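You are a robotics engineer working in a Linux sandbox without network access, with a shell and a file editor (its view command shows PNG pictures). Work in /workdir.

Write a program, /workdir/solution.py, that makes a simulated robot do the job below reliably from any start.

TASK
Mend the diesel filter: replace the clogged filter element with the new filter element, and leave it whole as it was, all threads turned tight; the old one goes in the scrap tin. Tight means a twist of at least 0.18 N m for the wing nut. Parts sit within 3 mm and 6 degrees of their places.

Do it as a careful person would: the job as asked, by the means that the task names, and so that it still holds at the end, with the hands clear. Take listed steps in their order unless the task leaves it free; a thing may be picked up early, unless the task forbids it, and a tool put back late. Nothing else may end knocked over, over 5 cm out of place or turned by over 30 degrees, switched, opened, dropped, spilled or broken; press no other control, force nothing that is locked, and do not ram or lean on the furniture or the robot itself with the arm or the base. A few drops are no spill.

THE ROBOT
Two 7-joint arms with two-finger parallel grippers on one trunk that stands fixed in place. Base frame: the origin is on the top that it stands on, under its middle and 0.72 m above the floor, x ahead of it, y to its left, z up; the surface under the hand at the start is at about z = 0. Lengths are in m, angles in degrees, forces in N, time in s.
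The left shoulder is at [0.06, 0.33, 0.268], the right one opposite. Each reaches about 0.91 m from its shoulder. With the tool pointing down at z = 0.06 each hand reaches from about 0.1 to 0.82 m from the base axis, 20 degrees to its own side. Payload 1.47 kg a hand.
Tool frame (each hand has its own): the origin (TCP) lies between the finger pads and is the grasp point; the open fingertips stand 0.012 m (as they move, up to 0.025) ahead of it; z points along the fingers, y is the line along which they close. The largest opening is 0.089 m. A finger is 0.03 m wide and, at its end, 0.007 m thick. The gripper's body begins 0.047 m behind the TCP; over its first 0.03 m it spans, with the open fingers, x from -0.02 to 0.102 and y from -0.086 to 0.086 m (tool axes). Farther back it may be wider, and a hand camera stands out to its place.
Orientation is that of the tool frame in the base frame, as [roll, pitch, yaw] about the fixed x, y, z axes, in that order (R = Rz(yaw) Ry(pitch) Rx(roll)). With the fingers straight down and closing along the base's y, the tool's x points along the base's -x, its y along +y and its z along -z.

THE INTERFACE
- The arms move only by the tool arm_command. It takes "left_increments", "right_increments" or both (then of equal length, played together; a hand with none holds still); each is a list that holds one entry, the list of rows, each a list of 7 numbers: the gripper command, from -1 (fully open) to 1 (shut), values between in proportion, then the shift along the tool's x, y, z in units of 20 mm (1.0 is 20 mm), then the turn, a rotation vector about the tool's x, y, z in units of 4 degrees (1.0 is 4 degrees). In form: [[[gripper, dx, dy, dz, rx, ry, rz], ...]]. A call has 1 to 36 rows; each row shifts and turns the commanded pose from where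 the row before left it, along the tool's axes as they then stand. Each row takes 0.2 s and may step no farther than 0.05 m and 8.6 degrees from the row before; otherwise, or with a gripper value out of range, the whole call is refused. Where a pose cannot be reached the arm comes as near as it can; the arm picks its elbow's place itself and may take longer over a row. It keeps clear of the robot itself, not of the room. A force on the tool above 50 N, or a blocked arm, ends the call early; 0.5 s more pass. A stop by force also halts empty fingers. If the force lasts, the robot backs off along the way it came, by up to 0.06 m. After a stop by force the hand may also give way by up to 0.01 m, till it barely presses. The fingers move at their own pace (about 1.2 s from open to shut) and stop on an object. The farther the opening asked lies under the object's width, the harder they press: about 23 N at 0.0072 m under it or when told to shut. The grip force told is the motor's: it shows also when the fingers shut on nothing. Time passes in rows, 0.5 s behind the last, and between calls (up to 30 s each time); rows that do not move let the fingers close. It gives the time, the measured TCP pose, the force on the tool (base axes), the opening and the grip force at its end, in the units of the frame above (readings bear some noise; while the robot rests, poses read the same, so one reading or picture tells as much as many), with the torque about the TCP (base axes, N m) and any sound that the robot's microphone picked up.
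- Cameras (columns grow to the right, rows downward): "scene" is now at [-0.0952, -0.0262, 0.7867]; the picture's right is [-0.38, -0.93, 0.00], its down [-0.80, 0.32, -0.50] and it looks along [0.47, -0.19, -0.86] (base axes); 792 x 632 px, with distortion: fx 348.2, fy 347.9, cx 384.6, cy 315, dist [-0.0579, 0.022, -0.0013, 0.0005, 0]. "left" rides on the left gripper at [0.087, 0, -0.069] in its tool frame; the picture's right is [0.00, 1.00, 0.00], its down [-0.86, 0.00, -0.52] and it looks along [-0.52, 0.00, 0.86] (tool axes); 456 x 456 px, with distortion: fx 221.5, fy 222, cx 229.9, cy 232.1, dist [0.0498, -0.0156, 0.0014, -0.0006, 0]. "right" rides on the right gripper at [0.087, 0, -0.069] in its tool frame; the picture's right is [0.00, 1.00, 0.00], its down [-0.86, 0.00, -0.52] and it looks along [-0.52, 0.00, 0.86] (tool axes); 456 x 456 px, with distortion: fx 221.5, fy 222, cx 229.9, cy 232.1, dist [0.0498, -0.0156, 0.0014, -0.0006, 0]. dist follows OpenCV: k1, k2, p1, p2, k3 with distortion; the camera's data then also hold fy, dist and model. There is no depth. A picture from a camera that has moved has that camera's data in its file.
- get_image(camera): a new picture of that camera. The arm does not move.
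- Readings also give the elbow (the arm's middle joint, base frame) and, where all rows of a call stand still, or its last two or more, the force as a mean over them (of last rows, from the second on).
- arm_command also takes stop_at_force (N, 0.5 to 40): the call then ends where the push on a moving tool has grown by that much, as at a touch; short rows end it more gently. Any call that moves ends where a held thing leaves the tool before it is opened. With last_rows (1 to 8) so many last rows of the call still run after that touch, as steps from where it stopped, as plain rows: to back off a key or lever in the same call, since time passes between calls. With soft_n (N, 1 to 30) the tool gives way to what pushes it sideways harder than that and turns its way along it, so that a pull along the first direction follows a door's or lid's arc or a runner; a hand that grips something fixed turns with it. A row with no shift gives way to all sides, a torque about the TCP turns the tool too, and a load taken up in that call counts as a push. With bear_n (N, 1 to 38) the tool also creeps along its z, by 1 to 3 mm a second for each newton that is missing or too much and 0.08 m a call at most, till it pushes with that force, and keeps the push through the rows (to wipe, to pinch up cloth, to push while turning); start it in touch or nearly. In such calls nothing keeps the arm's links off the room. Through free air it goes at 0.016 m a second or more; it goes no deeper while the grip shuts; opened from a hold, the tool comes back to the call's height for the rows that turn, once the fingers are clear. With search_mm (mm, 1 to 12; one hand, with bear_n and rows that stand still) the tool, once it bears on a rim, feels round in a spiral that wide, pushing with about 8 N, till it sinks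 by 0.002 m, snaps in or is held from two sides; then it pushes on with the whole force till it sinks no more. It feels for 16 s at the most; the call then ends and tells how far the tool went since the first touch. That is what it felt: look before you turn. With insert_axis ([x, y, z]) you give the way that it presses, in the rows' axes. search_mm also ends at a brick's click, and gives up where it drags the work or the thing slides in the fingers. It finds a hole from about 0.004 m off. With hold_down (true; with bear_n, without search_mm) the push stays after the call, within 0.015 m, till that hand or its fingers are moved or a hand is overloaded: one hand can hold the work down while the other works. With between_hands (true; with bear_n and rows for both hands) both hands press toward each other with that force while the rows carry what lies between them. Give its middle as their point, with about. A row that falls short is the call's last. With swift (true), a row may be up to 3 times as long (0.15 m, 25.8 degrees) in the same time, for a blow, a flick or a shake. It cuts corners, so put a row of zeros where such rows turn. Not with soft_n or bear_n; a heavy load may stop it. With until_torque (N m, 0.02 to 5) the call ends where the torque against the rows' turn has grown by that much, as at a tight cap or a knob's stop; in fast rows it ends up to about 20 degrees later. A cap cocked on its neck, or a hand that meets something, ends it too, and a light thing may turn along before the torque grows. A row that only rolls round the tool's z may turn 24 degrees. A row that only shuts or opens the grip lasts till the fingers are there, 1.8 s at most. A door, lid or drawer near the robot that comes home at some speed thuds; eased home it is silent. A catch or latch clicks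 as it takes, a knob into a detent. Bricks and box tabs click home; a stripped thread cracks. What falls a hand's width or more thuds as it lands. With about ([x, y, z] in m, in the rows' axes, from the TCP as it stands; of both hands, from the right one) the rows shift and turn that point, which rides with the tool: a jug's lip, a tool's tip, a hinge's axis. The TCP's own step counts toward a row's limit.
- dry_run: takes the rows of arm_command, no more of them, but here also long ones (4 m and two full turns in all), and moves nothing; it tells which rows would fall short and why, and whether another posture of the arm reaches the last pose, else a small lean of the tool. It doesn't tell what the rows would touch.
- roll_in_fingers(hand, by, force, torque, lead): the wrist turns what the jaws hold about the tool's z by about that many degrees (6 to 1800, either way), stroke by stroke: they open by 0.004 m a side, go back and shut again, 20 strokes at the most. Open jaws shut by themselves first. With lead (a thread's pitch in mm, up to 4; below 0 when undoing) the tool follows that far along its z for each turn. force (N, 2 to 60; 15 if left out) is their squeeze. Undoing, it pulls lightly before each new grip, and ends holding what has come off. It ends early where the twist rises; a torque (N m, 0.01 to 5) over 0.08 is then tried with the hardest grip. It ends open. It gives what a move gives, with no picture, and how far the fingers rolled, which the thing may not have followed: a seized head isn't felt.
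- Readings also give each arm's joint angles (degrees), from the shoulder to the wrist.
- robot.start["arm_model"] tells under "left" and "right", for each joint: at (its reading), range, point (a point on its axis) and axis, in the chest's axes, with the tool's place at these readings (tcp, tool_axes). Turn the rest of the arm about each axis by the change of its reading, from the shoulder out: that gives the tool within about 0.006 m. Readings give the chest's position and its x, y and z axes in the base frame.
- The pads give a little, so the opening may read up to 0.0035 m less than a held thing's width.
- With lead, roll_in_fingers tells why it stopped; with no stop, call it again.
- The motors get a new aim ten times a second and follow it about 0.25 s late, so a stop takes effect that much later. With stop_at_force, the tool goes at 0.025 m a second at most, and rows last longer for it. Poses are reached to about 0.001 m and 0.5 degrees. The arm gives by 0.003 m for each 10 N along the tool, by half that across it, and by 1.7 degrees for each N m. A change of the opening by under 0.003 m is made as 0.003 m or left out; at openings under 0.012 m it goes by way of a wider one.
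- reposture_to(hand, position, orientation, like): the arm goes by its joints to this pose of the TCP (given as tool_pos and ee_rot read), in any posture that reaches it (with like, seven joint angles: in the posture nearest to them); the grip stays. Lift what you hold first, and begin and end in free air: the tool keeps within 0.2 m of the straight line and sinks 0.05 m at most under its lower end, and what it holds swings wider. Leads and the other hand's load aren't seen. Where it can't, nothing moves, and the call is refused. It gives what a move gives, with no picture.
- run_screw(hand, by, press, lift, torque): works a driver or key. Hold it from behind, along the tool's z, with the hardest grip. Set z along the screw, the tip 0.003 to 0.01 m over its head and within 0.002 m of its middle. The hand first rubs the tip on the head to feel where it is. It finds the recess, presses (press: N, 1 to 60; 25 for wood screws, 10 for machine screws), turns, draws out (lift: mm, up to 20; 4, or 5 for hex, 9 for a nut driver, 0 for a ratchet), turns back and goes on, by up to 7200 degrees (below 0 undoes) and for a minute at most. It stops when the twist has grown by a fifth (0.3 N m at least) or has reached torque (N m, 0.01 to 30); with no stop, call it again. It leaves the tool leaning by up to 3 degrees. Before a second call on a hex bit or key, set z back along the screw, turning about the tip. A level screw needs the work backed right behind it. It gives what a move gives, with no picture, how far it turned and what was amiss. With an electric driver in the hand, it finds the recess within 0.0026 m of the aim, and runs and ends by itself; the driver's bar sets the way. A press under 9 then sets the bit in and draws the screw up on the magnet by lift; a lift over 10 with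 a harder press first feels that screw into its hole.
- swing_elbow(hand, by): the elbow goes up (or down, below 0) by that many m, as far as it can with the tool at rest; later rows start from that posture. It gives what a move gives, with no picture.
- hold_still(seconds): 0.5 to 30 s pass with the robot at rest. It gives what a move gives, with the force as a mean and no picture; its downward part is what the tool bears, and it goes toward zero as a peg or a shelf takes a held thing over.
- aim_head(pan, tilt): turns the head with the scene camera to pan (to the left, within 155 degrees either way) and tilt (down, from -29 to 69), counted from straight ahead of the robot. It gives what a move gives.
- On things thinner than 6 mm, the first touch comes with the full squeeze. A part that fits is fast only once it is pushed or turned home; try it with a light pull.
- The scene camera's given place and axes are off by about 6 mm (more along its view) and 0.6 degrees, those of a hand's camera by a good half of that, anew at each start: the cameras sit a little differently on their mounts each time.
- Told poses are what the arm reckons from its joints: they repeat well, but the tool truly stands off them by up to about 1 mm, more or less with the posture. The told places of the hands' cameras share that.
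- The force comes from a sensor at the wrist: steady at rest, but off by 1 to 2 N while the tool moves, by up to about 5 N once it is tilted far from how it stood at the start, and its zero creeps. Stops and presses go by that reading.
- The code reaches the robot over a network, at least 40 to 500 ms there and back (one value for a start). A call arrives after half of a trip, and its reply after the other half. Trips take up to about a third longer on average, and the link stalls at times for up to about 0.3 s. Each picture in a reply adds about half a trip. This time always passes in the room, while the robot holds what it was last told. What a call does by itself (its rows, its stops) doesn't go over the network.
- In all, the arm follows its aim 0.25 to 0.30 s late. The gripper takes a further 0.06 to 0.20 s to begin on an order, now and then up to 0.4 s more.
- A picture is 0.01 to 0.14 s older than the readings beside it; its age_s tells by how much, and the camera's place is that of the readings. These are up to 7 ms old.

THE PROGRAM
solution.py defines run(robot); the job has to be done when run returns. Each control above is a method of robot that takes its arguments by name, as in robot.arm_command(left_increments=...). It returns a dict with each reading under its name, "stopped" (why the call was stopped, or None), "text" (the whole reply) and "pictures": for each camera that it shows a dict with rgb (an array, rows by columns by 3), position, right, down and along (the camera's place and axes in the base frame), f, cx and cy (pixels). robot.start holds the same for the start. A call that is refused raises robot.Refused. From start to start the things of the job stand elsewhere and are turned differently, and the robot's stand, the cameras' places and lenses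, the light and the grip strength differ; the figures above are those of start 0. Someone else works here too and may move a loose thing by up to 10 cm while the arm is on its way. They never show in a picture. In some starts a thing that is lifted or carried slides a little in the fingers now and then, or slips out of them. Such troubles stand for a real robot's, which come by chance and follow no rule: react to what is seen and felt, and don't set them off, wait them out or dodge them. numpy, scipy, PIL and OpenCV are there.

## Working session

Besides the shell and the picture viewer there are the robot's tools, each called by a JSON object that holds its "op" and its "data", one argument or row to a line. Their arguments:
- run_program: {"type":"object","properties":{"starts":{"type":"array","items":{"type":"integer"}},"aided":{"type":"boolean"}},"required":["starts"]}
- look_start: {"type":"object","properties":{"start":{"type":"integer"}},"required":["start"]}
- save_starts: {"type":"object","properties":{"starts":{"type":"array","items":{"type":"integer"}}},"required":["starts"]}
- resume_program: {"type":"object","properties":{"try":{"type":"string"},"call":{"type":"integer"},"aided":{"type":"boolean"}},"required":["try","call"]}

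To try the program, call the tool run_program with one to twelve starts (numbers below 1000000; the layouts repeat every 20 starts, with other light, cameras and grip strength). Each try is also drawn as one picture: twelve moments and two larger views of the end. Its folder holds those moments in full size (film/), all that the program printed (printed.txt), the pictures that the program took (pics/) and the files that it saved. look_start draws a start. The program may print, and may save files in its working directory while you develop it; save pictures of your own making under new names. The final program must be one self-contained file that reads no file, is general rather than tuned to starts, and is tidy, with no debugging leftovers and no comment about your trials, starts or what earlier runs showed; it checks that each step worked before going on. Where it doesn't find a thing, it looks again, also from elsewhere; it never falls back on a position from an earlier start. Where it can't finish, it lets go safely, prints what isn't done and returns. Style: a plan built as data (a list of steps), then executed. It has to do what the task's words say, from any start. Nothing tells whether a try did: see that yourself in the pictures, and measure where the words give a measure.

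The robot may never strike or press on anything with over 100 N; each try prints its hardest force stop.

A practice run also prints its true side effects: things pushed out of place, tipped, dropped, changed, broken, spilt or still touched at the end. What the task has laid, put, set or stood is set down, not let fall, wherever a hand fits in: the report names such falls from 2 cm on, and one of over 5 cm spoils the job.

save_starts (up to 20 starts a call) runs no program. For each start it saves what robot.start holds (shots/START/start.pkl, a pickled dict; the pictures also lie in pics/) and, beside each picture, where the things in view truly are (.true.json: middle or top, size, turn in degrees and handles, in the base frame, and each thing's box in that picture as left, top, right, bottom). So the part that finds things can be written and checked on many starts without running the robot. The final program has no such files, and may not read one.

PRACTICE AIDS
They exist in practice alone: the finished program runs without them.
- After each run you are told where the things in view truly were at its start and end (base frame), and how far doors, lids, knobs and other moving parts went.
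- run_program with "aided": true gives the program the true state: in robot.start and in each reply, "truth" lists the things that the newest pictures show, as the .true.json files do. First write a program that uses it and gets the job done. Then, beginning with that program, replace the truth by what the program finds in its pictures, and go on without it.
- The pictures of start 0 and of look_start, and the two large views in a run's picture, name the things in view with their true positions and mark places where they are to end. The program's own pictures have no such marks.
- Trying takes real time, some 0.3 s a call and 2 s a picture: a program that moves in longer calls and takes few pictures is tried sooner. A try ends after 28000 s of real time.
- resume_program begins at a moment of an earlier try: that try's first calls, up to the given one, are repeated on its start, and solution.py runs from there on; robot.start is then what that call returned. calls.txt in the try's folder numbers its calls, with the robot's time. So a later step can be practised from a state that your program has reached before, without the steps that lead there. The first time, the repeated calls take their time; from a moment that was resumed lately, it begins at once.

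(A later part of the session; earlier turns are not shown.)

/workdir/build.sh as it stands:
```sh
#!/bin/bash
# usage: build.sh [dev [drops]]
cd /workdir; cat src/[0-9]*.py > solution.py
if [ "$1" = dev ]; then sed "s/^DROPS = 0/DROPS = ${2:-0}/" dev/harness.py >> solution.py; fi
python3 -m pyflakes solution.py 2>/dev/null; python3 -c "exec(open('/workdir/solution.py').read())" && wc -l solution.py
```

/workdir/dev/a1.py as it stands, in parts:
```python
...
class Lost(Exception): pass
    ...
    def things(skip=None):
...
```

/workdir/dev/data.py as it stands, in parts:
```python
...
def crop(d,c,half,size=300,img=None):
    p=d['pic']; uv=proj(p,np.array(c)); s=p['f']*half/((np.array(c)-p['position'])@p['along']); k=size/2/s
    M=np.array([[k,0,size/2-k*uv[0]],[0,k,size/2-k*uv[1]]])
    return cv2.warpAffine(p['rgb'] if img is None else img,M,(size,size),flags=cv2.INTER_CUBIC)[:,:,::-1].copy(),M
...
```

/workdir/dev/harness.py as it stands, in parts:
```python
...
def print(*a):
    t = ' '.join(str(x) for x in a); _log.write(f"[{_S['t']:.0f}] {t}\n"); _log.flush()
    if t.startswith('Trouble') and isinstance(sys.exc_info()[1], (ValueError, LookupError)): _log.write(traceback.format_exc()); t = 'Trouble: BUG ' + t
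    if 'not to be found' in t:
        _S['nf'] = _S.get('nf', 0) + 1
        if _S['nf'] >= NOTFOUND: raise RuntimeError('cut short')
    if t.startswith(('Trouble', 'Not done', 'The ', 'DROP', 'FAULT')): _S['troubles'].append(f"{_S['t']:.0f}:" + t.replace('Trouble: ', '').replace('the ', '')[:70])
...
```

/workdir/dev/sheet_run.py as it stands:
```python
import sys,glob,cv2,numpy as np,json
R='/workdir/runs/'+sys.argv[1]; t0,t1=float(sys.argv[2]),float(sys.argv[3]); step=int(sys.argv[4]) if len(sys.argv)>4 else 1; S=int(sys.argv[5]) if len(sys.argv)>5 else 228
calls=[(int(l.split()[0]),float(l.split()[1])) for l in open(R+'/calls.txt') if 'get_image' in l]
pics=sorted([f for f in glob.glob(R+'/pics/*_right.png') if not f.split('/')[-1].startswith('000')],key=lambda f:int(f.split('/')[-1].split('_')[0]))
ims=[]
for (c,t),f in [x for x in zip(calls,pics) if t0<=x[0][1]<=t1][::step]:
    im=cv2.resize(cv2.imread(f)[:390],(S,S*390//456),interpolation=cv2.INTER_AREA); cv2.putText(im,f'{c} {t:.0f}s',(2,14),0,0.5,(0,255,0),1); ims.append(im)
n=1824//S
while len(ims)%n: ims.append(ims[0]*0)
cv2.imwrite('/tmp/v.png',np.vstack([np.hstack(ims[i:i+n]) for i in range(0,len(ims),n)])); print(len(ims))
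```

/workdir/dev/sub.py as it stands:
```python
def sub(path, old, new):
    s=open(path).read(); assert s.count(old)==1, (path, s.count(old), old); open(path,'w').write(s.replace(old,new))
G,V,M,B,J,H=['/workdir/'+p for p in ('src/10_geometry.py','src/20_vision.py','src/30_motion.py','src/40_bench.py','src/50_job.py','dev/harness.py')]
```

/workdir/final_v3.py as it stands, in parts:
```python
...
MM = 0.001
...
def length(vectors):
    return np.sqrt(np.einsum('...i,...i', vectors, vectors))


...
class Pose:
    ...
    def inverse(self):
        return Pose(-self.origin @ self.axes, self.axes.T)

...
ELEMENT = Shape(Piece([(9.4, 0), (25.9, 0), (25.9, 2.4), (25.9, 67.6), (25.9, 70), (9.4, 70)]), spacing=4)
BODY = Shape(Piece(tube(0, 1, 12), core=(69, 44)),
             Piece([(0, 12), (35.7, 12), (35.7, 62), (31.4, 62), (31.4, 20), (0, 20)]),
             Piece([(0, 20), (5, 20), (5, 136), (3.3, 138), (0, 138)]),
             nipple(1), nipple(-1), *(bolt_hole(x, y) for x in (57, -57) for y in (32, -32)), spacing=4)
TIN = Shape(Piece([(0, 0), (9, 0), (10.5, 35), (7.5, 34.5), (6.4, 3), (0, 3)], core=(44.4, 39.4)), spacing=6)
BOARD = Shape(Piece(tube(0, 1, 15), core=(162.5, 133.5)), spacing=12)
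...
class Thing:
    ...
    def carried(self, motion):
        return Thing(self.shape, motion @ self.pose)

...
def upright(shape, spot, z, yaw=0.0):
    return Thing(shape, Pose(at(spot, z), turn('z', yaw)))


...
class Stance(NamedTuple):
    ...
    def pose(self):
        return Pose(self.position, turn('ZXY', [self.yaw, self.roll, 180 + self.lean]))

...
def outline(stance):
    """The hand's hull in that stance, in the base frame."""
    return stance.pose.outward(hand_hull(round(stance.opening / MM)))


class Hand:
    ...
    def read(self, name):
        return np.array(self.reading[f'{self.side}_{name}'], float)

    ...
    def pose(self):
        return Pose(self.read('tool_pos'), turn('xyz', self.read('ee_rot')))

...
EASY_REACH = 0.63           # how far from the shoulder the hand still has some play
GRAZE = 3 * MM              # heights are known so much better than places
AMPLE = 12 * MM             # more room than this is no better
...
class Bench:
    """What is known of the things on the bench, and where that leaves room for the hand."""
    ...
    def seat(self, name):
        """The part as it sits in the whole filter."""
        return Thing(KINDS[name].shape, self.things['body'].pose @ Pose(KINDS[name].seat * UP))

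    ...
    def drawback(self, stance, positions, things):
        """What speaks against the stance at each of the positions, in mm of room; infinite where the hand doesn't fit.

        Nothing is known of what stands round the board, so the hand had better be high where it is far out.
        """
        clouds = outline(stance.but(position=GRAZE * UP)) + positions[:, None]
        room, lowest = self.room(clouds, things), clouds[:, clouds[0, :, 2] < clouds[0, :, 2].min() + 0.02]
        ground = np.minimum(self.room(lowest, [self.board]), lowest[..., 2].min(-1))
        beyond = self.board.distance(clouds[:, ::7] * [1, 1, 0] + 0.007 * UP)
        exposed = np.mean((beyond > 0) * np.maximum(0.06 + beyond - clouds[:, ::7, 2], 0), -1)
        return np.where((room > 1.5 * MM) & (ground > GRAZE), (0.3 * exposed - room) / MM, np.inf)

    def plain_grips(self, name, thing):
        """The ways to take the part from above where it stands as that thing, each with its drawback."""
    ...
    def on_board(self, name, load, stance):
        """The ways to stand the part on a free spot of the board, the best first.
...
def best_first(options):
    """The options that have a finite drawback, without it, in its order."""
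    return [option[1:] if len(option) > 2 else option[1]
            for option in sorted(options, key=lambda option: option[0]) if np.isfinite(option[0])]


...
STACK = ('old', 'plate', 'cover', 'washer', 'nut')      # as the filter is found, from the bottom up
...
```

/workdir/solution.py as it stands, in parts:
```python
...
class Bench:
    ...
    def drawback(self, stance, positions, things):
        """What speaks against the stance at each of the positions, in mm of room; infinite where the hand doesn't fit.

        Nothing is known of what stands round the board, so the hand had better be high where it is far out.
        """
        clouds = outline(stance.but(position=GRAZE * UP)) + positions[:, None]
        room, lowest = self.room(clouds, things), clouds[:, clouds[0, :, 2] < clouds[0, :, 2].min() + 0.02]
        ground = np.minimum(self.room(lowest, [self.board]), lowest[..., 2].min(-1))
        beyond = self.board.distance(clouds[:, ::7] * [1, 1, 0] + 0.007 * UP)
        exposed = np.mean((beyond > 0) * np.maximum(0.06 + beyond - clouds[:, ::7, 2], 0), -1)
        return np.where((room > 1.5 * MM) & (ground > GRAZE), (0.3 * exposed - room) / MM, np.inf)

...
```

View /workdir/runs/038_start824/film.png

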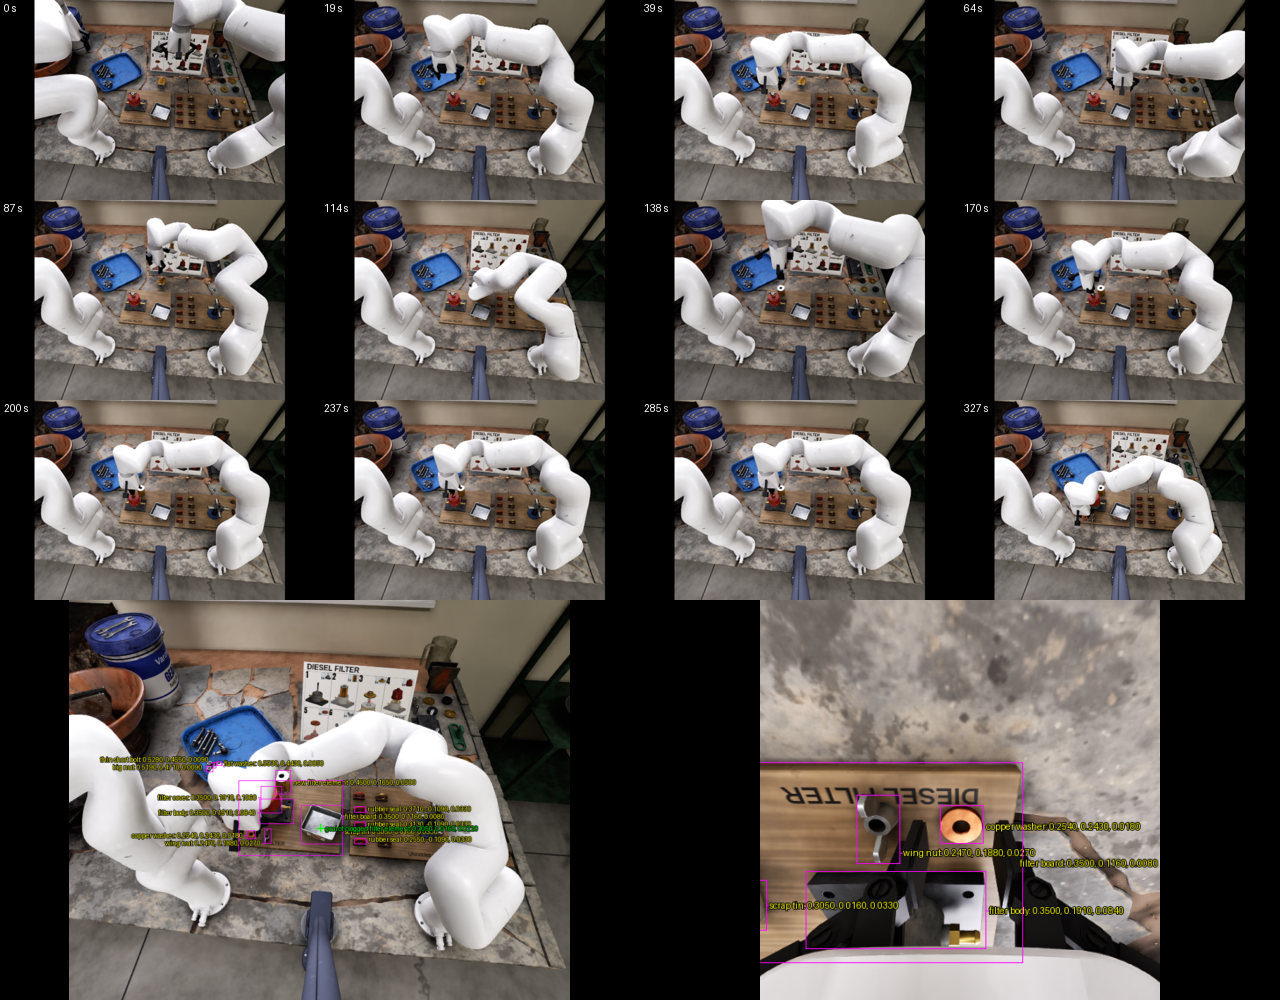

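```bash
cd /workdir && ls -t dev | head -30; grep -n "SHOULDER" src/*.py; grep -n "^def upright" -A6 src/*.py; grep -n "^BOARD" -A3 src/*.py; grep -n "^def length" -A3 src/*.py
```

```text
t_657.py
replay.py
sheet_run.py
t_new.py
t_lost.py
lost.pkl
lost_set.py
t_385b.py
t_385.py
harness.py
t_tin.py
t_rank.py
t_s.py
t_v.py
plan_test.py
t_e.py
t_b.py
resume.py
plan_res.pkl
insp2.txt
insp2.py
park_test.py
solution_017.py
ik.py
t.py
src_017
drops.pkl
drops.py
cases.pkl
cases.py
src/30_motion.py:6:SHOULDER = (0.06, -0.33)                            # the right one
src/30_motion.py:175:        bearing = heading(goal.position[:2] - SHOULDER)
src/40_bench.py:269:        stretch = np.maximum(length(spots[:, :2] - SHOULDER) - EASY_REACH, 0)
src/20_vision.py:57:def upright(shape, spot, z, yaw=0.0):
src/20_vision.py-58-    return Thing(shape, Pose(at(spot, z), turn('z', yaw)))
src/20_vision.py-59-
src/20_vision.py-60-
src/20_vision.py-61-class Mount:
src/20_vision.py-62-    """What is known of a hand's camera beyond what its pictures tell."""
src/20_vision.py-63-
src/10_geometry.py:244:BOARD = Shape(Piece(tube(0, 1, 15), core=(162.5, 133.5)), spacing=12)
src/10_geometry.py:33:def length(vectors):
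src/10_geometry.py-34-    return np.sqrt(np.einsum('...i,...i', vectors, vectors))
src/10_geometry.py-35-
src/10_geometry.py-36-
```

```bash
cd /workdir && python3 - <<'E'
exec(open('/workdir/dev/sub.py').read())
sub(M,"SHOULDER = (0.06, -0.33)                            # the right one\n","SHOULDER, LEFT_SHOULDER = (0.06, -0.33), (0.06, 0.33)\n")
sub(B,"GRAZE = 3 * MM ","ELBOW_ROOM = 0.14           # how far the hand had better keep from the left shoulder\nGRAZE = 3 * MM ")
sub(B,"        return np.where((room > 1.5 * MM) & (ground > GRAZE), (0.3 * exposed - room) / MM, np.inf)",
"        crowded = np.maximum(ELBOW_ROOM - length(clouds[:, ::3, :2] - LEFT_SHOULDER).min(-1), 0)\n        return np.where((room > 1.5 * MM) & (ground > GRAZE), (0.3 * (exposed + crowded) - room) / MM, np.inf)")
E
cat src/[0-9]*.py > /tmp/v4.py
cat > dev/t_crowd.py <<'E'
import glob,json,sys,numpy as np
from multiprocessing import Pool
def plan(args):
    path,n=args
    g={}; exec(open(path).read(),g); globals().update(g)
    seen={}
    for f in glob.glob(f'/workdir/shots/{n}/pics/*.true.json'):
        d=json.load(open(f)); d=d if isinstance(d,list) else d.get('things',d)
        for t in d: seen[t['name']]=t
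    c=np.array(seen['filter cover']['centre']); b=Bench()
    b.board=upright(BOARD,c+[0,-0.075,0],0,-90)
    b.things={'body':upright(BODY,c,BOARD.height,-90)}
    b.things.update({k:b.seat(k) for k in STACK})
    t=seen['scrap tin']; b.things['tin']=upright(TIN,np.array(t['centre']),BOARD.height,t['yaw'])
    e=np.array(seen['new filter element']['centre'])
    b.things['new']=upright(ELEMENT,e if e[2]>0.045 else c+[0.1,-0.026,0],BOARD.height)
    out=[]
    for name in ('nut','washer','cover','plate'):
        grip=best_first(b.plain_grips(name,b.things[name]))[0]
        load=b.things[name].carried(grip.pose.inverse())
        goal=next(iter(b.on_board(name,load,grip)))
        b.things[name]=load.carried(goal.pose)
        out.append(f"{name[:2]} {goal.position[0]:.3f},{goal.position[1]:.3f} y{goal.yaw:4.0f} d{length(outline(goal)[:,:2]-(0.06,0.33)).min():.3f}")
    for name in ('plate','cover','washer','nut'):
        cost,grip=min(b.plain_grips(name,b.things[name]),key=lambda o:o[0]); del b.things[name]
        out.append(f"|{cost:5.1f} y{grip.yaw:4.0f} d{length(outline(grip)[:,:2]-(0.06,0.33)).min():.2f}")
    return ' '.join(out)
if __name__=='__main__':
    jobs=[(p,n) for n in range(20) for p in ('/workdir/final_v3.py','/tmp/v4.py')]
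    r=Pool(4).map(plan,jobs)
    for n in range(20):
        a,b=r[2*n:2*n+2]
        print(n,'same' if a==b else '\n  '+a+'\n  '+b)
E
time python3 dev/t_crowd.py
```

```text
0 same
1 
  nu 0.390,-0.053 y -90 d0.388 wa 0.203,0.144 y   0 d0.131 co 0.294,-0.006 y   0 d0.304 pl 0.208,0.054 y   0 d0.220 |-11.8 y   0 d0.22 |-12.0 y   0 d0.30 |-11.6 y -30 d0.12 |-11.6 y -90 d0.39
  nu 0.390,-0.053 y -90 d0.388 wa 0.203,0.132 y   0 d0.143 co 0.294,-0.006 y   0 d0.304 pl 0.208,0.054 y   0 d0.220 |-11.8 y   0 d0.22 |-12.0 y   0 d0.30 |-11.6 y   0 d0.14 |-11.6 y -90 d0.39
2 same
3 same
4 
  nu 0.248,0.211 y -45 d0.112 wa 0.253,0.134 y   0 d0.162 co 0.428,0.008 y   0 d0.371 pl 0.454,0.092 y-225 d0.401 | -6.9 y-240 d0.39 |-12.0 y   0 d0.37 |-11.6 y   0 d0.16 |-11.7 y -45 d0.11
  nu 0.248,0.152 y   0 d0.144 wa 0.459,0.086 y-225 d0.409 co 0.428,0.008 y   0 d0.371 pl 0.258,0.213 y -45 d0.118 |-11.6 y  30 d0.14 |-12.0 y   0 d0.37 |-10.1 y-240 d0.40 |-11.8 y   0 d0.14
5 same
6 same
7 same
8 same
9 same
10 same
11 same
12 same
13 same
14 same
15 same
16 same
17 same
18 
  nu 0.440,0.092 y-180 d0.380 wa 0.253,0.194 y   0 d0.116 co 0.356,0.044 y   0 d0.296 pl 0.442,0.164 y-180 d0.351 |-11.0 y-150 d0.33 |-12.0 y   0 d0.30 |-11.6 y -30 d0.13 |-12.0 y   0 d0.33
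  nu 0.440,0.092 y-180 d0.380 wa 0.253,0.158 y   0 d0.142 co 0.356,0.044 y   0 d0.296 pl 0.442,0.164 y-180 d0.351 |-11.0 y-150 d0.33 |-12.0 y   0 d0.30 |-11.6 y -30 d0.15 |-12.0 y   0 d0.33
19 same
real	1m34.324s
user	2m35.166s
sys	0m8.420s
```

```bash
cd /workdir && python3 - <<'E'
exec(open('/workdir/dev/sub.py').read())
sub(B,"""        Nothing is known of what stands round the board, so the hand had better be high where it is far out.
""","""        Nothing is known of what stands round the board, so the hand had better be high where it is far out;
        and close to the left arm it may find no way up again.
""")
E
./build.sh; awk 'length>120' solution.py | wc -l; cp solution.py final_v4.py; diff final_v3.py final_v4.py
```

```text
1877 solution.py
0
665c665
< SHOULDER = (0.06, -0.33)                            # the right one
---
> SHOULDER, LEFT_SHOULDER = (0.06, -0.33), (0.06, 0.33)
906a907
> ELBOW_ROOM = 0.14           # how far the hand had better keep from the left shoulder
1043c1044,1045
<         Nothing is known of what stands round the board, so the hand had better be high where it is far out.
---
>         Nothing is known of what stands round the board, so the hand had better be high where it is far out;
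>         and close to the left arm it may find no way up again.
1050c1052,1053
<         return np.where((room > 1.5 * MM) & (ground > GRAZE), (0.3 * exposed - room) / MM, np.inf)
---
>         crowded = np.maximum(ELBOW_ROOM - length(clouds[:, ::3, :2] - LEFT_SHOULDER).min(-1), 0)
>         return np.where((room > 1.5 * MM) & (ground > GRAZE), (0.3 * (exposed + crowded) - room) / MM, np.inf)
```

{"op": "run_program", "data": {
  "starts": [1204,1218,1000,1023,1045,1071,1092,1113,1134,1155,1176,1199]
}}

```text
start 1204: the program ran to its end; ended at 702 s after 422 calls; force stops 0; side effects: none; picture: runs/039_start1204/film.png
truly, at the start (base frame, m): new filter element middle [0.558, 0.027, 0.025], turned 84.0 degrees; filter cover middle [0.35, 0.191, 0.106], turned -90.0 degrees; copper washer middle [0.35, 0.191, 0.143], turned -90.0 degrees; wing nut middle [0.35, 0.191, 0.157], turned -90.0 degrees; scrap tin middle [0.305, 0.016, 0.033], turned -107.0 degrees; rubber seal middle [0.429, -0.109, 0.033], turned -90.0 degrees; rubber seal middle [0.371, -0.109, 0.033], turned -90.0 degrees; thick short bolt middle [0.502, 0.419, 0.011], turned 67.0 degrees; rubber seal middle [0.313, -0.109, 0.033], turned -90.0 degrees; dust ring middle [0.429, -0.189, 0.033], turned -90.0 degrees; thin short bolt middle [0.528, 0.455, 0.009], turned 105.0 degrees; big nut middle [0.519, 0.471, 0.009], turned -70.0 degrees; small nut middle [0.526, 0.437, 0.007], turned -30.0 degrees; big nut middle [0.545, 0.477, 0.009], turned -90.0 degrees; small nut middle [0.542, 0.426, 0.007], turned -50.0 degrees; dust ring middle [0.371, -0.189, 0.033], turned -90.0 degrees
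truly, at the end (base frame, m): new filter element middle [0.35, 0.191, 0.07], turned 96.0 degrees; filter cover middle [0.35, 0.191, 0.106], turned -90.0 degrees; copper washer middle [0.35, 0.191, 0.142], turned -112.0 degrees; wing nut middle [0.35, 0.191, 0.157], turned -106.0 degrees; clogged filter element middle [0.304, 0.017, 0.054], turned -107.0 degrees; scrap tin middle [0.305, 0.016, 0.033], turned -107.0 degrees; filter body middle [0.35, 0.191, 0.084], turned -90.0 degrees; filter board middle [0.35, 0.116, 0.008], turned -90.0 degrees; rubber seal middle [0.371, -0.109, 0.033], turned -90.0 degrees; rubber seal middle [0.313, -0.109, 0.033], turned -90.0 degrees; rubber seal middle [0.429, -0.109, 0.033], turned -90.0 degrees; rubber seal middle [0.255, -0.109, 0.033], turned -90.0 degrees; dust ring middle [0.371, -0.189, 0.033], turned -90.0 degrees; dust ring middle [0.313, -0.189, 0.033], turned -90.0 degrees; dust ring middle [0.429, -0.189, 0.033], turned -90.0 degrees; dust ring middle [0.255, -0.189, 0.033], turned -90.0 degrees
The wing nut is turned tight with 0.29 N m.
The filter is mended.

start 1218: the program ran to its end; ended at 648 s after 391 calls; force stops 0; side effects: none; picture: runs/039_start1218/film.png
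truly, at the start (base frame, m): new filter element middle [0.452, 0.013, 0.05], turned -66.0 degrees; filter cover middle [0.35, 0.191, 0.106], turned -90.0 degrees; copper washer middle [0.35, 0.191, 0.143], turned -90.0 degrees; wing nut middle [0.35, 0.191, 0.157], turned -90.0 degrees; scrap tin middle [0.235, 0.022, 0.033], turned 98.0 degrees; rubber seal middle [0.371, -0.109, 0.033], turned -90.0 degrees; rubber seal middle [0.429, -0.109, 0.033], turned -90.0 degrees; rubber seal middle [0.313, -0.109, 0.033], turned -90.0 degrees; rubber seal middle [0.255, -0.109, 0.033], turned -90.0 degrees; filter board middle [0.35, 0.116, 0.008], turned -90.0 degrees; dust ring middle [0.371, -0.189, 0.033], turned -90.0 degrees; dust ring middle [0.429, -0.189, 0.033], turned -90.0 degrees; filter body middle [0.35, 0.191, 0.084], turned -90.0 degrees; dust ring middle [0.313, -0.189, 0.033], turned -90.0 degrees; dust ring middle [0.255, -0.189, 0.033], turned -90.0 degrees
truly, at the end (base frame, m): filter cover middle [0.35, 0.192, 0.106], turned -81.0 degrees; copper washer middle [0.349, 0.192, 0.142], turned -90.0 degrees; wing nut middle [0.349, 0.191, 0.157], turned -105.0 degrees; clogged filter element middle [0.234, 0.023, 0.054], turned -82.0 degrees; scrap tin middle [0.235, 0.022, 0.033], turned 98.0 degrees; filter body middle [0.349, 0.191, 0.084], turned -90.0 degrees; filter board middle [0.35, 0.116, 0.008], turned -90.0 degrees; rubber seal middle [0.371, -0.109, 0.033], turned -90.0 degrees; rubber seal middle [0.313, -0.109, 0.033], turned -90.0 degrees; rubber seal middle [0.429, -0.109, 0.033], turned -90.0 degrees; rubber seal middle [0.255, -0.109, 0.033], turned -90.0 degrees; dust ring middle [0.371, -0.189, 0.033], turned -90.0 degrees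; dust ring middle [0.313, -0.189, 0.033], turned -90.0 degrees; dust ring middle [0.429, -0.189, 0.033], turned -90.0 degrees; dust ring middle [0.255, -0.189, 0.033], turned -90.0 degrees
The wing nut is turned tight with 0.28 N m.
The filter is mended.

start 1000: the program ran to its end; ended at 805 s after 389 calls; force stops 0; side effects: none; picture: runs/039_start1000/film.png
truly, at the start (base frame, m): new filter element middle [0.406, -0.204, 0.05], turned 57.0 degrees; filter cover middle [0.3, -0.009, 0.106], turned -90.0 degrees; copper washer middle [0.3, -0.009, 0.143], turned -90.0 degrees; wing nut middle [0.3, -0.009, 0.157], turned -90.0 degrees; scrap tin middle [0.24, -0.184, 0.033], turned -90.0 degrees; rubber seal middle [0.379, -0.309, 0.033], turned -90.0 degrees; rubber seal middle [0.321, -0.309, 0.033], turned -90.0 degrees; dust ring middle [0.379, -0.389, 0.033], turned -90.0 degrees; dust ring middle [0.321, -0.389, 0.033], turned -90.0 degrees; rubber seal middle [0.263, -0.309, 0.033], turned -90.0 degrees; dust ring middle [0.263, -0.389, 0.033], turned -90.0 degrees; rubber seal middle [0.205, -0.309, 0.033], turned -90.0 degrees; lorry joint cross middle [0.28, -0.536, 0.094], turned -90.0 degrees; dust ring middle [0.205, -0.389, 0.033], turned -90.0 degrees; filter body middle [0.3, -0.009, 0.084], turned -90.0 degrees; pebble middle [0.604, -0.316, 0.004], turned -71.0 degrees
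truly, at the end (base frame, m): new filter element middle [0.3, -0.008, 0.07], turned 87.0 degrees; filter cover middle [0.3, -0.009, 0.106], turned -90.0 degrees; copper washer middle [0.3, -0.008, 0.142], turned -90.0 degrees; wing nut middle [0.3, -0.009, 0.157], turned -105.0 degrees; clogged filter element middle [0.24, -0.183, 0.054], turned -90.0 degrees; scrap tin middle [0.24, -0.184, 0.033], turned -90.0 degrees; filter body middle [0.3, -0.009, 0.084], turned -90.0 degrees; filter board middle [0.3, -0.084, 0.008], turned -90.0 degrees; wash basin middle [0.551, 0.7, 0.169], turned -90.0 degrees; rubber seal middle [0.321, -0.309, 0.033], turned -90.0 degrees; rubber seal middle [0.263, -0.309, 0.033], turned -90.0 degrees; emery paper middle [0.489, 0.728, 0.114], its own corners [[0.482, 0.699, 0.104], [0.519, 0.732, 0.104], [0.494, 0.758, 0.104], [0.456, 0.725, 0.11]], 85% lying open; engine mount middle [0.599, 0.703, 0.173], turned 120.0 degrees; rubber seal middle [0.379, -0.309, 0.033], turned -90.0 degrees; rubber seal middle [0.205, -0.309, 0.033], turned -90.0 degrees; dust ring middle [0.321, -0.389, 0.033], turned -90.0 degrees
truly, parts that move: ball stud turns from 0 (shut) to 22 (open) degrees: -0 at the start, -0 to -0 on the way, -0 at the end
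The wing nut is turned tight with 0.27 N m.
The filter is mended.

start 1023: the program ran to its end; ended at 792 s after 443 calls; force stops 0; side effects: none; picture: runs/039_start1023/film.png
truly, at the start (base frame, m): new filter element middle [0.564, -0.033, 0.026], turned -104.0 degrees; filter cover middle [0.35, 0.141, 0.106], turned -90.0 degrees; copper washer middle [0.35, 0.141, 0.143], turned -90.0 degrees; wing nut middle [0.35, 0.141, 0.157], turned -90.0 degrees; scrap tin middle [0.251, -0.037, 0.033], turned 30.0 degrees; rubber seal middle [0.371, -0.159, 0.033], turned -90.0 degrees; rubber seal middle [0.429, -0.159, 0.033], turned -90.0 degrees; rubber seal middle [0.313, -0.159, 0.033], turned -90.0 degrees; rubber seal middle [0.255, -0.159, 0.033], turned -90.0 degrees; dust ring middle [0.371, -0.239, 0.033], turned -90.0 degrees; dust ring middle [0.429, -0.239, 0.033], turned -90.0 degrees; dust ring middle [0.313, -0.239, 0.033], turned -90.0 degrees; filter body middle [0.35, 0.141, 0.084], turned -90.0 degrees; filter board middle [0.35, 0.066, 0.008], turned -90.0 degrees; dust ring middle [0.255, -0.239, 0.033], turned -90.0 degrees; thick short bolt middle [0.502, 0.369, 0.011], turned 67.0 degrees
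truly, at the end (base frame, m): new filter element middle [0.349, 0.141, 0.07], turned -138.0 degrees; filter cover middle [0.349, 0.14, 0.106], turned -90.0 degrees; copper washer middle [0.349, 0.14, 0.142], turned -106.0 degrees; wing nut middle [0.35, 0.14, 0.157], turned -106.0 degrees; clogged filter element middle [0.251, -0.036, 0.054], turned -105.0 degrees; scrap tin middle [0.251, -0.037, 0.033], turned 30.0 degrees; filter body middle [0.35, 0.14, 0.084], turned -90.0 degrees; filter board middle [0.35, 0.066, 0.008], turned -90.0 degrees; rubber seal middle [0.371, -0.159, 0.033], turned -90.0 degrees; rubber seal middle [0.313, -0.159, 0.033], turned -90.0 degrees; rubber seal middle [0.429, -0.159, 0.033], turned -90.0 degrees; rubber seal middle [0.255, -0.159, 0.033], turned -90.0 degrees; dust ring middle [0.371, -0.239, 0.033], turned -90.0 degrees; dust ring middle [0.313, -0.239, 0.033], turned -90.0 degrees; dust ring middle [0.429, -0.239, 0.033], turned -90.0 degrees; wash basin middle [0.601, 0.85, 0.169], turned -90.0 degrees
truly, parts that move: ball stud turns from 0 (shut) to 22 (open) degrees: -0 at the start, -0 to -0 on the way, -0 at the end
Trouble: the part has slipped out of the hand
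The wing nut is turned tight with 0.25 N m.
The filter is mended.

start 1045: the program ran to its end; ended at 737 s after 424 calls; force stops 0; side effects: none; picture: runs/039_start1045/film.png
truly, at the start (base frame, m): new filter element middle [0.437, -0.025, 0.05], turned 175.0 degrees; filter cover middle [0.35, 0.091, 0.106], turned -90.0 degrees; copper washer middle [0.35, 0.091, 0.143], turned -90.0 degrees; wing nut middle [0.35, 0.091, 0.157], turned -90.0 degrees; scrap tin middle [0.19, -0.065, 0.028], turned 114.0 degrees; filter body middle [0.35, 0.091, 0.084], turned -90.0 degrees; thick short bolt middle [0.502, 0.319, 0.011], turned 67.0 degrees; rubber seal middle [0.371, -0.209, 0.033], turned -90.0 degrees; rubber seal middle [0.429, -0.209, 0.033], turned -90.0 degrees; rubber seal middle [0.313, -0.209, 0.033], turned -90.0 degrees; small nut middle [0.526, 0.337, 0.007], turned -30.0 degrees; thin short bolt middle [0.528, 0.355, 0.009], turned 105.0 degrees; small nut middle [0.542, 0.326, 0.007], turned -50.0 degrees; rubber seal middle [0.255, -0.209, 0.033], turned -90.0 degrees; big nut middle [0.519, 0.371, 0.009], turned -70.0 degrees; dust ring middle [0.371, -0.289, 0.033], turned -90.0 degrees
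truly, at the end (base frame, m): new filter element middle [0.351, 0.091, 0.07], turned 175.0 degrees; filter cover middle [0.35, 0.091, 0.106], turned -90.0 degrees; copper washer middle [0.351, 0.091, 0.142], turned -90.0 degrees; wing nut middle [0.35, 0.091, 0.157], turned -106.0 degrees; clogged filter element middle [0.228, -0.064, 0.054], turned -109.0 degrees; scrap tin middle [0.227, -0.066, 0.033], turned 117.0 degrees; filter body middle [0.35, 0.091, 0.084], turned -90.0 degrees; filter board middle [0.35, 0.016, 0.008], turned -90.0 degrees; rubber seal middle [0.371, -0.209, 0.033], turned -90.0 degrees; rubber seal middle [0.313, -0.209, 0.033], turned -90.0 degrees; rubber seal middle [0.429, -0.209, 0.033], turned -90.0 degrees; rubber seal middle [0.255, -0.209, 0.033], turned -90.0 degrees; wash basin middle [0.601, 0.8, 0.169], turned -90.0 degrees; dust ring middle [0.371, -0.289, 0.033], turned -90.0 degrees; dust ring middle [0.313, -0.289, 0.033], turned -90.0 degrees; emery paper middle [0.539, 0.828, 0.114], its own corners [[0.532, 0.799, 0.104], [0.569, 0.832, 0.104], [0.544, 0.858, 0.104], [0.506, 0.825, 0.11]], 85% lying open
truly, parts that move: ball stud turns from 0 (shut) to 22 (open) degrees: -0 at the start, -0 to -0 on the way, -0 at the end
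The wing nut is turned tight with 0.27 N m.
The filter is mended.

start 1071: the program ran to its end; ended at 700 s after 389 calls; force stops 0; side effects: none; picture: runs/039_start1071/film.png
truly, at the start (base frame, m): new filter element middle [0.392, -0.115, 0.05], turned -61.0 degrees; filter cover middle [0.3, 0.041, 0.106], turned -90.0 degrees; copper washer middle [0.3, 0.041, 0.143], turned -90.0 degrees; wing nut middle [0.3, 0.041, 0.157], turned -90.0 degrees; scrap tin middle [0.24, -0.134, 0.033], turned -90.0 degrees; filter body middle [0.3, 0.041, 0.084], turned -90.0 degrees; thick short bolt middle [0.452, 0.269, 0.011], turned 67.0 degrees; small nut middle [0.476, 0.287, 0.007], turned -30.0 degrees; thin short bolt middle [0.478, 0.305, 0.009], turned 105.0 degrees; small nut middle [0.492, 0.276, 0.007], turned -50.0 degrees; big nut middle [0.469, 0.321, 0.009], turned -70.0 degrees; flat washer middle [0.503, 0.293, 0.005], turned -90.0 degrees; rubber seal middle [0.379, -0.259, 0.033], turned -90.0 degrees; rubber seal middle [0.321, -0.259, 0.033], turned -90.0 degrees; big nut middle [0.495, 0.327, 0.009], turned -90.0 degrees; filter board middle [0.3, -0.034, 0.008], turned -90.0 degrees
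truly, at the end (base frame, m): new filter element middle [0.299, 0.041, 0.07], turned -61.0 degrees; filter cover middle [0.3, 0.042, 0.106], turned -90.0 degrees; copper washer middle [0.3, 0.042, 0.142], turned -78.0 degrees; wing nut middle [0.3, 0.041, 0.157], turned -105.0 degrees; clogged filter element middle [0.24, -0.134, 0.054], turned -90.0 degrees; scrap tin middle [0.24, -0.134, 0.033], turned -90.0 degrees; filter body middle [0.3, 0.041, 0.084], turned -90.0 degrees; filter board middle [0.3, -0.034, 0.008], turned -90.0 degrees; wash basin middle [0.551, 0.75, 0.169], turned -90.0 degrees; rubber seal middle [0.321, -0.259, 0.033], turned -90.0 degrees; rubber seal middle [0.263, -0.259, 0.033], turned -90.0 degrees; rubber seal middle [0.379, -0.259, 0.033], turned -90.0 degrees; rubber seal middle [0.205, -0.259, 0.033], turned -90.0 degrees; engine mount middle [0.599, 0.753, 0.173], turned 120.0 degrees; dust ring middle [0.321, -0.339, 0.033], turned -90.0 degrees; dust ring middle [0.263, -0.339, 0.033], turned -90.0 degrees
truly, parts that move: ball stud turns from 0 (shut) to 22 (open) degrees: -0 at the start, -0 to -0 on the way, -0 at the end
The wing nut is turned tight with 0.24 N m.
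The filter is mended.

start 1092: the program ran to its end; ended at 821 s after 513 calls; force stops 0; side effects: none; picture: runs/039_start1092/film.png
truly, at the start (base frame, m): new filter element middle [0.392, -0.116, 0.05], turned 139.0 degrees; filter cover middle [0.3, 0.091, 0.106], turned -90.0 degrees; copper washer middle [0.3, 0.091, 0.143], turned -90.0 degrees; wing nut middle [0.3, 0.091, 0.157], turned -90.0 degrees; scrap tin middle [0.24, -0.084, 0.033], turned -90.0 degrees; rubber seal middle [0.379, -0.209, 0.033], turned -90.0 degrees; rubber seal middle [0.321, -0.209, 0.033], turned -90.0 degrees; filter body middle [0.3, 0.091, 0.084], turned -90.0 degrees; rubber seal middle [0.263, -0.209, 0.033], turned -90.0 degrees; dust ring middle [0.379, -0.289, 0.033], turned -90.0 degrees; dust ring middle [0.321, -0.289, 0.033], turned -90.0 degrees; rubber seal middle [0.205, -0.209, 0.033], turned -90.0 degrees; filter board middle [0.3, 0.016, 0.008], turned -90.0 degrees; dust ring middle [0.263, -0.289, 0.033], turned -90.0 degrees; thick short bolt middle [0.452, 0.319, 0.011], turned 67.0 degrees; dust ring middle [0.205, -0.289, 0.033], turned -90.0 degrees
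truly, at the end (base frame, m): new filter element middle [0.299, 0.09, 0.07], turned 135.0 degrees; filter cover middle [0.299, 0.09, 0.106], turned -90.0 degrees; copper washer middle [0.299, 0.089, 0.142], turned -108.0 degrees; wing nut middle [0.299, 0.09, 0.157], turned -100.0 degrees; clogged filter element middle [0.239, -0.085, 0.054], turned -89.0 degrees; scrap tin middle [0.24, -0.085, 0.033], turned -89.0 degrees; filter body middle [0.299, 0.09, 0.084], turned -90.0 degrees; filter board middle [0.3, 0.016, 0.008], turned -90.0 degrees; rubber seal middle [0.321, -0.209, 0.033], turned -90.0 degrees; rubber seal middle [0.263, -0.209, 0.033], turned -90.0 degrees; rubber seal middle [0.379, -0.209, 0.033], turned -90.0 degrees; wash basin middle [0.551, 0.8, 0.169], turned -90.0 degrees; rubber seal middle [0.205, -0.209, 0.033], turned -90.0 degrees; engine mount middle [0.599, 0.803, 0.173], turned 120.0 degrees; emery paper middle [0.489, 0.828, 0.114], its own corners [[0.482, 0.799, 0.104], [0.519, 0.832, 0.104], [0.494, 0.858, 0.104], [0.456, 0.825, 0.11]], 85% lying open; dust ring middle [0.321, -0.289, 0.033], turned -90.0 degrees
truly, parts that move: ball stud turns from 0 (shut) to 22 (open) degrees: -0 at the start, -0 to -0 on the way, -0 at the end
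Trouble: the part has slipped out of the hand
Trouble: the part has slipped out of the hand
The wing nut is turned tight with 0.23 N m.
The filter is mended.

start 1113: the program ran to its end; ended at 643 s after 384 calls; force stops 0; side effects: none; picture: runs/039_start1113/film.png
truly, at the start (base frame, m): new filter element middle [0.453, -0.019, 0.05], turned 167.0 degrees; filter cover middle [0.35, 0.091, 0.106], turned -90.0 degrees; copper washer middle [0.35, 0.091, 0.143], turned -90.0 degrees; wing nut middle [0.35, 0.091, 0.157], turned -90.0 degrees; scrap tin middle [0.255, -0.085, 0.033], turned 160.0 degrees; rubber seal middle [0.371, -0.209, 0.033], turned -90.0 degrees; rubber seal middle [0.429, -0.209, 0.033], turned -90.0 degrees; filter board middle [0.35, 0.016, 0.008], turned -90.0 degrees; rubber seal middle [0.313, -0.209, 0.033], turned -90.0 degrees; filter body middle [0.35, 0.091, 0.084], turned -90.0 degrees; thick short bolt middle [0.502, 0.319, 0.011], turned 67.0 degrees; rubber seal middle [0.255, -0.209, 0.033], turned -90.0 degrees; small nut middle [0.526, 0.337, 0.007], turned -30.0 degrees; dust ring middle [0.371, -0.289, 0.033], turned -90.0 degrees; thin short bolt middle [0.528, 0.355, 0.009], turned 105.0 degrees; small nut middle [0.542, 0.326, 0.007], turned -50.0 degrees
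truly, at the end (base frame, m): new filter element middle [0.351, 0.091, 0.07], turned 166.0 degrees; filter cover middle [0.352, 0.091, 0.106], turned -90.0 degrees; copper washer middle [0.352, 0.091, 0.142], turned -90.0 degrees; wing nut middle [0.352, 0.091, 0.157], turned -104.0 degrees; clogged filter element middle [0.256, -0.085, 0.054], turned -111.0 degrees; scrap tin middle [0.255, -0.085, 0.033], turned 160.0 degrees; filter body middle [0.352, 0.091, 0.084], turned -90.0 degrees; filter board middle [0.35, 0.016, 0.008], turned -90.0 degrees; rubber seal middle [0.371, -0.209, 0.033], turned -90.0 degrees; rubber seal middle [0.313, -0.209, 0.033], turned -90.0 degrees; rubber seal middle [0.429, -0.209, 0.033], turned -90.0 degrees; rubber seal middle [0.255, -0.209, 0.033], turned -90.0 degrees; wash basin middle [0.601, 0.8, 0.169], turned -90.0 degrees; dust ring middle [0.371, -0.289, 0.033], turned -90.0 degrees; dust ring middle [0.313, -0.289, 0.033], turned -90.0 degrees; dust ring middle [0.429, -0.289, 0.033], turned -90.0 degrees
truly, parts that move: ball stud turns from 0 (shut) to 22 (open) degrees: -0 at the start, -0 to -0 on the way, -0 at the end
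The wing nut is turned tight with 0.26 N m.
The filter is mended.

start 1134: the program ran to its end; ended at 853 s after 448 calls; force stops 0; side effects: none; picture: runs/039_start1134/film.png
truly, at the start (base frame, m): new filter element middle [0.549, -0.015, 0.025], turned 95.0 degrees; filter cover middle [0.35, 0.091, 0.106], turned -90.0 degrees; copper washer middle [0.35, 0.091, 0.143], turned -90.0 degrees; wing nut middle [0.35, 0.091, 0.157], turned -90.0 degrees; scrap tin middle [0.298, -0.092, 0.033], turned -79.0 degrees; filter body middle [0.35, 0.091, 0.084], turned -90.0 degrees; thick short bolt middle [0.502, 0.319, 0.011], turned 67.0 degrees; rubber seal middle [0.429, -0.209, 0.033], turned -90.0 degrees; rubber seal middle [0.371, -0.209, 0.033], turned -90.0 degrees; small nut middle [0.526, 0.337, 0.007], turned -30.0 degrees; thin short bolt middle [0.528, 0.355, 0.009], turned 105.0 degrees; small nut middle [0.542, 0.326, 0.007], turned -50.0 degrees; big nut middle [0.519, 0.371, 0.009], turned -70.0 degrees; rubber seal middle [0.313, -0.209, 0.033], turned -90.0 degrees; filter board middle [0.35, 0.016, 0.008], turned -90.0 degrees; flat washer middle [0.553, 0.343, 0.005], turned -90.0 degrees
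truly, at the end (base frame, m): new filter element middle [0.35, 0.09, 0.07], turned 135.0 degrees; filter cover middle [0.35, 0.09, 0.106], turned -94.0 degrees; copper washer middle [0.349, 0.09, 0.142], turned -84.0 degrees; wing nut middle [0.35, 0.09, 0.157], turned -105.0 degrees; clogged filter element middle [0.298, -0.093, 0.054], turned -79.0 degrees; scrap tin middle [0.298, -0.092, 0.033], turned -79.0 degrees; filter body middle [0.35, 0.09, 0.084], turned -90.0 degrees; filter board middle [0.35, 0.016, 0.008], turned -90.0 degrees; rubber seal middle [0.371, -0.209, 0.033], turned -90.0 degrees; rubber seal middle [0.313, -0.209, 0.033], turned -90.0 degrees; rubber seal middle [0.429, -0.209, 0.033], turned -90.0 degrees; rubber seal middle [0.255, -0.209, 0.033], turned -90.0 degrees; wash basin middle [0.601, 0.8, 0.169], turned -90.0 degrees; dust ring middle [0.371, -0.289, 0.033], turned -90.0 degrees; dust ring middle [0.313, -0.289, 0.033], turned -90.0 degrees; emery paper middle [0.539, 0.828, 0.114], its own corners [[0.532, 0.799, 0.104], [0.569, 0.832, 0.104], [0.544, 0.858, 0.104], [0.506, 0.825, 0.11]], 85% lying open
truly, parts that move: ball stud turns from 0 (shut) to 22 (open) degrees: -0 at the start, -0 to -0 on the way, -0 at the end
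Trouble: the part has slipped out of the hand
The wing nut is turned tight with 0.28 N m.
The filter is mended.

start 1155: the program ran to its end; ended at 777 s after 421 calls; force stops 0; side effects: none; picture: runs/039_start1155/film.png
truly, at the start (base frame, m): new filter element middle [0.388, -0.13, 0.05], turned 4.0 degrees; filter cover middle [0.3, 0.091, 0.106], turned -90.0 degrees; copper washer middle [0.3, 0.091, 0.143], turned -90.0 degrees; wing nut middle [0.3, 0.091, 0.157], turned -90.0 degrees; scrap tin middle [0.146, -0.094, 0.029], turned -104.0 degrees; rubber seal middle [0.379, -0.209, 0.033], turned -90.0 degrees; rubber seal middle [0.321, -0.209, 0.033], turned -90.0 degrees; rubber seal middle [0.263, -0.209, 0.033], turned -90.0 degrees; dust ring middle [0.379, -0.289, 0.033], turned -90.0 degrees; dust ring middle [0.321, -0.289, 0.033], turned -90.0 degrees; rubber seal middle [0.205, -0.209, 0.033], turned -90.0 degrees; thick short bolt middle [0.452, 0.319, 0.011], turned 67.0 degrees; dust ring middle [0.263, -0.289, 0.033], turned -90.0 degrees; filter board middle [0.3, 0.016, 0.008], turned -90.0 degrees; small nut middle [0.476, 0.337, 0.007], turned -30.0 degrees; thin short bolt middle [0.478, 0.355, 0.009], turned 105.0 degrees
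truly, at the end (base frame, m): new filter element middle [0.301, 0.091, 0.07], turned 4.0 degrees; filter cover middle [0.301, 0.091, 0.106], turned -90.0 degrees; copper washer middle [0.301, 0.09, 0.142], turned -90.0 degrees; wing nut middle [0.301, 0.09, 0.157], turned -104.0 degrees; clogged filter element middle [0.178, -0.091, 0.054], turned -106.0 degrees; scrap tin middle [0.179, -0.092, 0.033], turned -106.0 degrees; filter body middle [0.301, 0.09, 0.084], turned -90.0 degrees; filter board middle [0.3, 0.016, 0.008], turned -90.0 degrees; rubber seal middle [0.321, -0.209, 0.033], turned -90.0 degrees; rubber seal middle [0.263, -0.209, 0.033], turned -90.0 degrees; rubber seal middle [0.379, -0.209, 0.033], turned -90.0 degrees; wash basin middle [0.551, 0.8, 0.169], turned -90.0 degrees; rubber seal middle [0.205, -0.209, 0.033], turned -90.0 degrees; dust ring middle [0.321, -0.289, 0.033], turned -90.0 degrees; dust ring middle [0.263, -0.289, 0.033], turned -90.0 degrees; dust ring middle [0.379, -0.289, 0.033], turned -90.0 degrees
truly, parts that move: ball stud turns from 0 (shut) to 22 (open) degrees: -0 at the start, -0 to -0 on the way, -0 at the end
The wing nut is turned tight with 0.26 N m.
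The filter is mended.

start 1176: the program ran to its end; ended at 779 s after 482 calls; force stops 0; side effects: none; picture: runs/039_start1176/film.png
truly, at the start (base frame, m): new filter element middle [0.499, -0.116, 0.025], turned -87.0 degrees; filter cover middle [0.3, 0.091, 0.106], turned -90.0 degrees; copper washer middle [0.3, 0.091, 0.143], turned -90.0 degrees; wing nut middle [0.3, 0.091, 0.157], turned -90.0 degrees; scrap tin middle [0.21, -0.095, 0.033], turned -81.0 degrees; filter body middle [0.3, 0.091, 0.084], turned -90.0 degrees; rubber seal middle [0.379, -0.209, 0.033], turned -90.0 degrees; rubber seal middle [0.321, -0.209, 0.033], turned -90.0 degrees; rubber seal middle [0.263, -0.209, 0.033], turned -90.0 degrees; dust ring middle [0.379, -0.289, 0.033], turned -90.0 degrees; dust ring middle [0.321, -0.289, 0.033], turned -90.0 degrees; filter board middle [0.3, 0.016, 0.008], turned -90.0 degrees; rubber seal middle [0.205, -0.209, 0.033], turned -90.0 degrees; thick short bolt middle [0.452, 0.319, 0.011], turned 67.0 degrees; dust ring middle [0.263, -0.289, 0.033], turned -90.0 degrees; small nut middle [0.476, 0.337, 0.007], turned -30.0 degrees
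truly, at the end (base frame, m): new filter element middle [0.3, 0.089, 0.07], turned -5.0 degrees; filter cover middle [0.301, 0.089, 0.106], turned -90.0 degrees; copper washer middle [0.301, 0.09, 0.142], turned -90.0 degrees; wing nut middle [0.3, 0.09, 0.157], turned -106.0 degrees; clogged filter element middle [0.21, -0.096, 0.054], turned -81.0 degrees; scrap tin middle [0.21, -0.095, 0.033], turned -81.0 degrees; filter body middle [0.3, 0.09, 0.084], turned -90.0 degrees; filter board middle [0.3, 0.016, 0.008], turned -90.0 degrees; rubber seal middle [0.321, -0.209, 0.033], turned -90.0 degrees; rubber seal middle [0.263, -0.209, 0.033], turned -90.0 degrees; rubber seal middle [0.379, -0.209, 0.033], turned -90.0 degrees; wash basin middle [0.551, 0.8, 0.169], turned -90.0 degrees; rubber seal middle [0.205, -0.209, 0.033], turned -90.0 degrees; engine mount middle [0.599, 0.803, 0.173], turned 120.0 degrees; emery paper middle [0.489, 0.828, 0.114], its own corners [[0.482, 0.799, 0.104], [0.519, 0.832, 0.104], [0.494, 0.858, 0.104], [0.456, 0.825, 0.11]], 85% lying open; dust ring middle [0.321, -0.289, 0.033], turned -90.0 degrees
truly, parts that move: ball stud turns from 0 (shut) to 22 (open) degrees: -0 at the start, -0 to -0 on the way, -0 at the end
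Trouble: the wing nut has slipped out of the hand
Trouble: the filter cover is not where it was
The wing nut is turned tight with 0.31 N m.
The filter is mended.

start 1199: the program ran to its end; ended at 643 s after 386 calls; force stops 0; side effects: none; picture: runs/039_start1199/film.png
truly, at the start (base frame, m): new filter element middle [0.413, -0.087, 0.05], turned 157.0 degrees; filter cover middle [0.3, 0.091, 0.106], turned -90.0 degrees; copper washer middle [0.3, 0.091, 0.143], turned -90.0 degrees; wing nut middle [0.3, 0.091, 0.157], turned -90.0 degrees; scrap tin middle [0.227, -0.076, 0.033], turned -152.0 degrees; filter body middle [0.3, 0.091, 0.084], turned -90.0 degrees; thick short bolt middle [0.452, 0.319, 0.011], turned 67.0 degrees; rubber seal middle [0.379, -0.209, 0.033], turned -90.0 degrees; filter board middle [0.3, 0.016, 0.008], turned -90.0 degrees; rubber seal middle [0.321, -0.209, 0.033], turned -90.0 degrees; small nut middle [0.476, 0.337, 0.007], turned -30.0 degrees; rubber seal middle [0.263, -0.209, 0.033], turned -90.0 degrees; small nut middle [0.492, 0.326, 0.007], turned -50.0 degrees; thin short bolt middle [0.478, 0.355, 0.009], turned 105.0 degrees; big nut middle [0.469, 0.371, 0.009], turned -70.0 degrees; dust ring middle [0.379, -0.289, 0.033], turned -90.0 degrees
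truly, at the end (base frame, m): new filter element middle [0.299, 0.091, 0.07], turned 157.0 degrees; filter cover middle [0.3, 0.091, 0.106], turned -89.0 degrees; copper washer middle [0.299, 0.091, 0.142], turned -90.0 degrees; wing nut middle [0.299, 0.091, 0.157], turned -105.0 degrees; clogged filter element middle [0.227, -0.076, 0.054], turned -107.0 degrees; scrap tin middle [0.227, -0.076, 0.033], turned -152.0 degrees; filter body middle [0.299, 0.091, 0.084], turned -90.0 degrees; filter board middle [0.3, 0.016, 0.008], turned -90.0 degrees; rubber seal middle [0.321, -0.209, 0.033], turned -90.0 degrees; rubber seal middle [0.263, -0.209, 0.033], turned -90.0 degrees; rubber seal middle [0.379, -0.209, 0.033], turned -90.0 degrees; wash basin middle [0.551, 0.8, 0.169], turned -90.0 degrees; rubber seal middle [0.205, -0.209, 0.033], turned -90.0 degrees; engine mount middle [0.598, 0.803, 0.173], turned 120.0 degrees; emery paper middle [0.488, 0.829, 0.114], its own corners [[0.481, 0.799, 0.104], [0.519, 0.832, 0.104], [0.494, 0.858, 0.104], [0.456, 0.826, 0.11]], 85% lying open; dust ring middle [0.321, -0.289, 0.033], turned -90.0 degrees
truly, parts that move: ball stud turns from 0 (shut) to 22 (open) degrees: -0 at the start, -0 to -0 on the way, -0 at the end
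The wing nut is turned tight with 0.29 N m.
The filter is mended.
```

```bash
cd /workdir && python3 - <<'E'
from PIL import Image, ImageDraw
import glob
fs=sorted(glob.glob('runs/039_start*/film.png'))
W=Image.new('RGB',(4*400,3*400))
for i,f in enumerate(fs):
    im=Image.open(f).convert('RGB').crop((760,600,1160,1000))
    ImageDraw.Draw(im).text((5,380),f.split('/')[1],fill=(255,0,0))
    W.paste(im,((i%4)*400,(i//4)*400))
W.save('/tmp/ends.png')
E
python3 dev/sheet_run.py 039_start1218 330 600; cp /tmp/v.png /tmp/v1218.png; python3 dev/sheet_run.py 039_start1176 230 760; cp /tmp/v.png /tmp/v1176.png
```

```text
32
56
```

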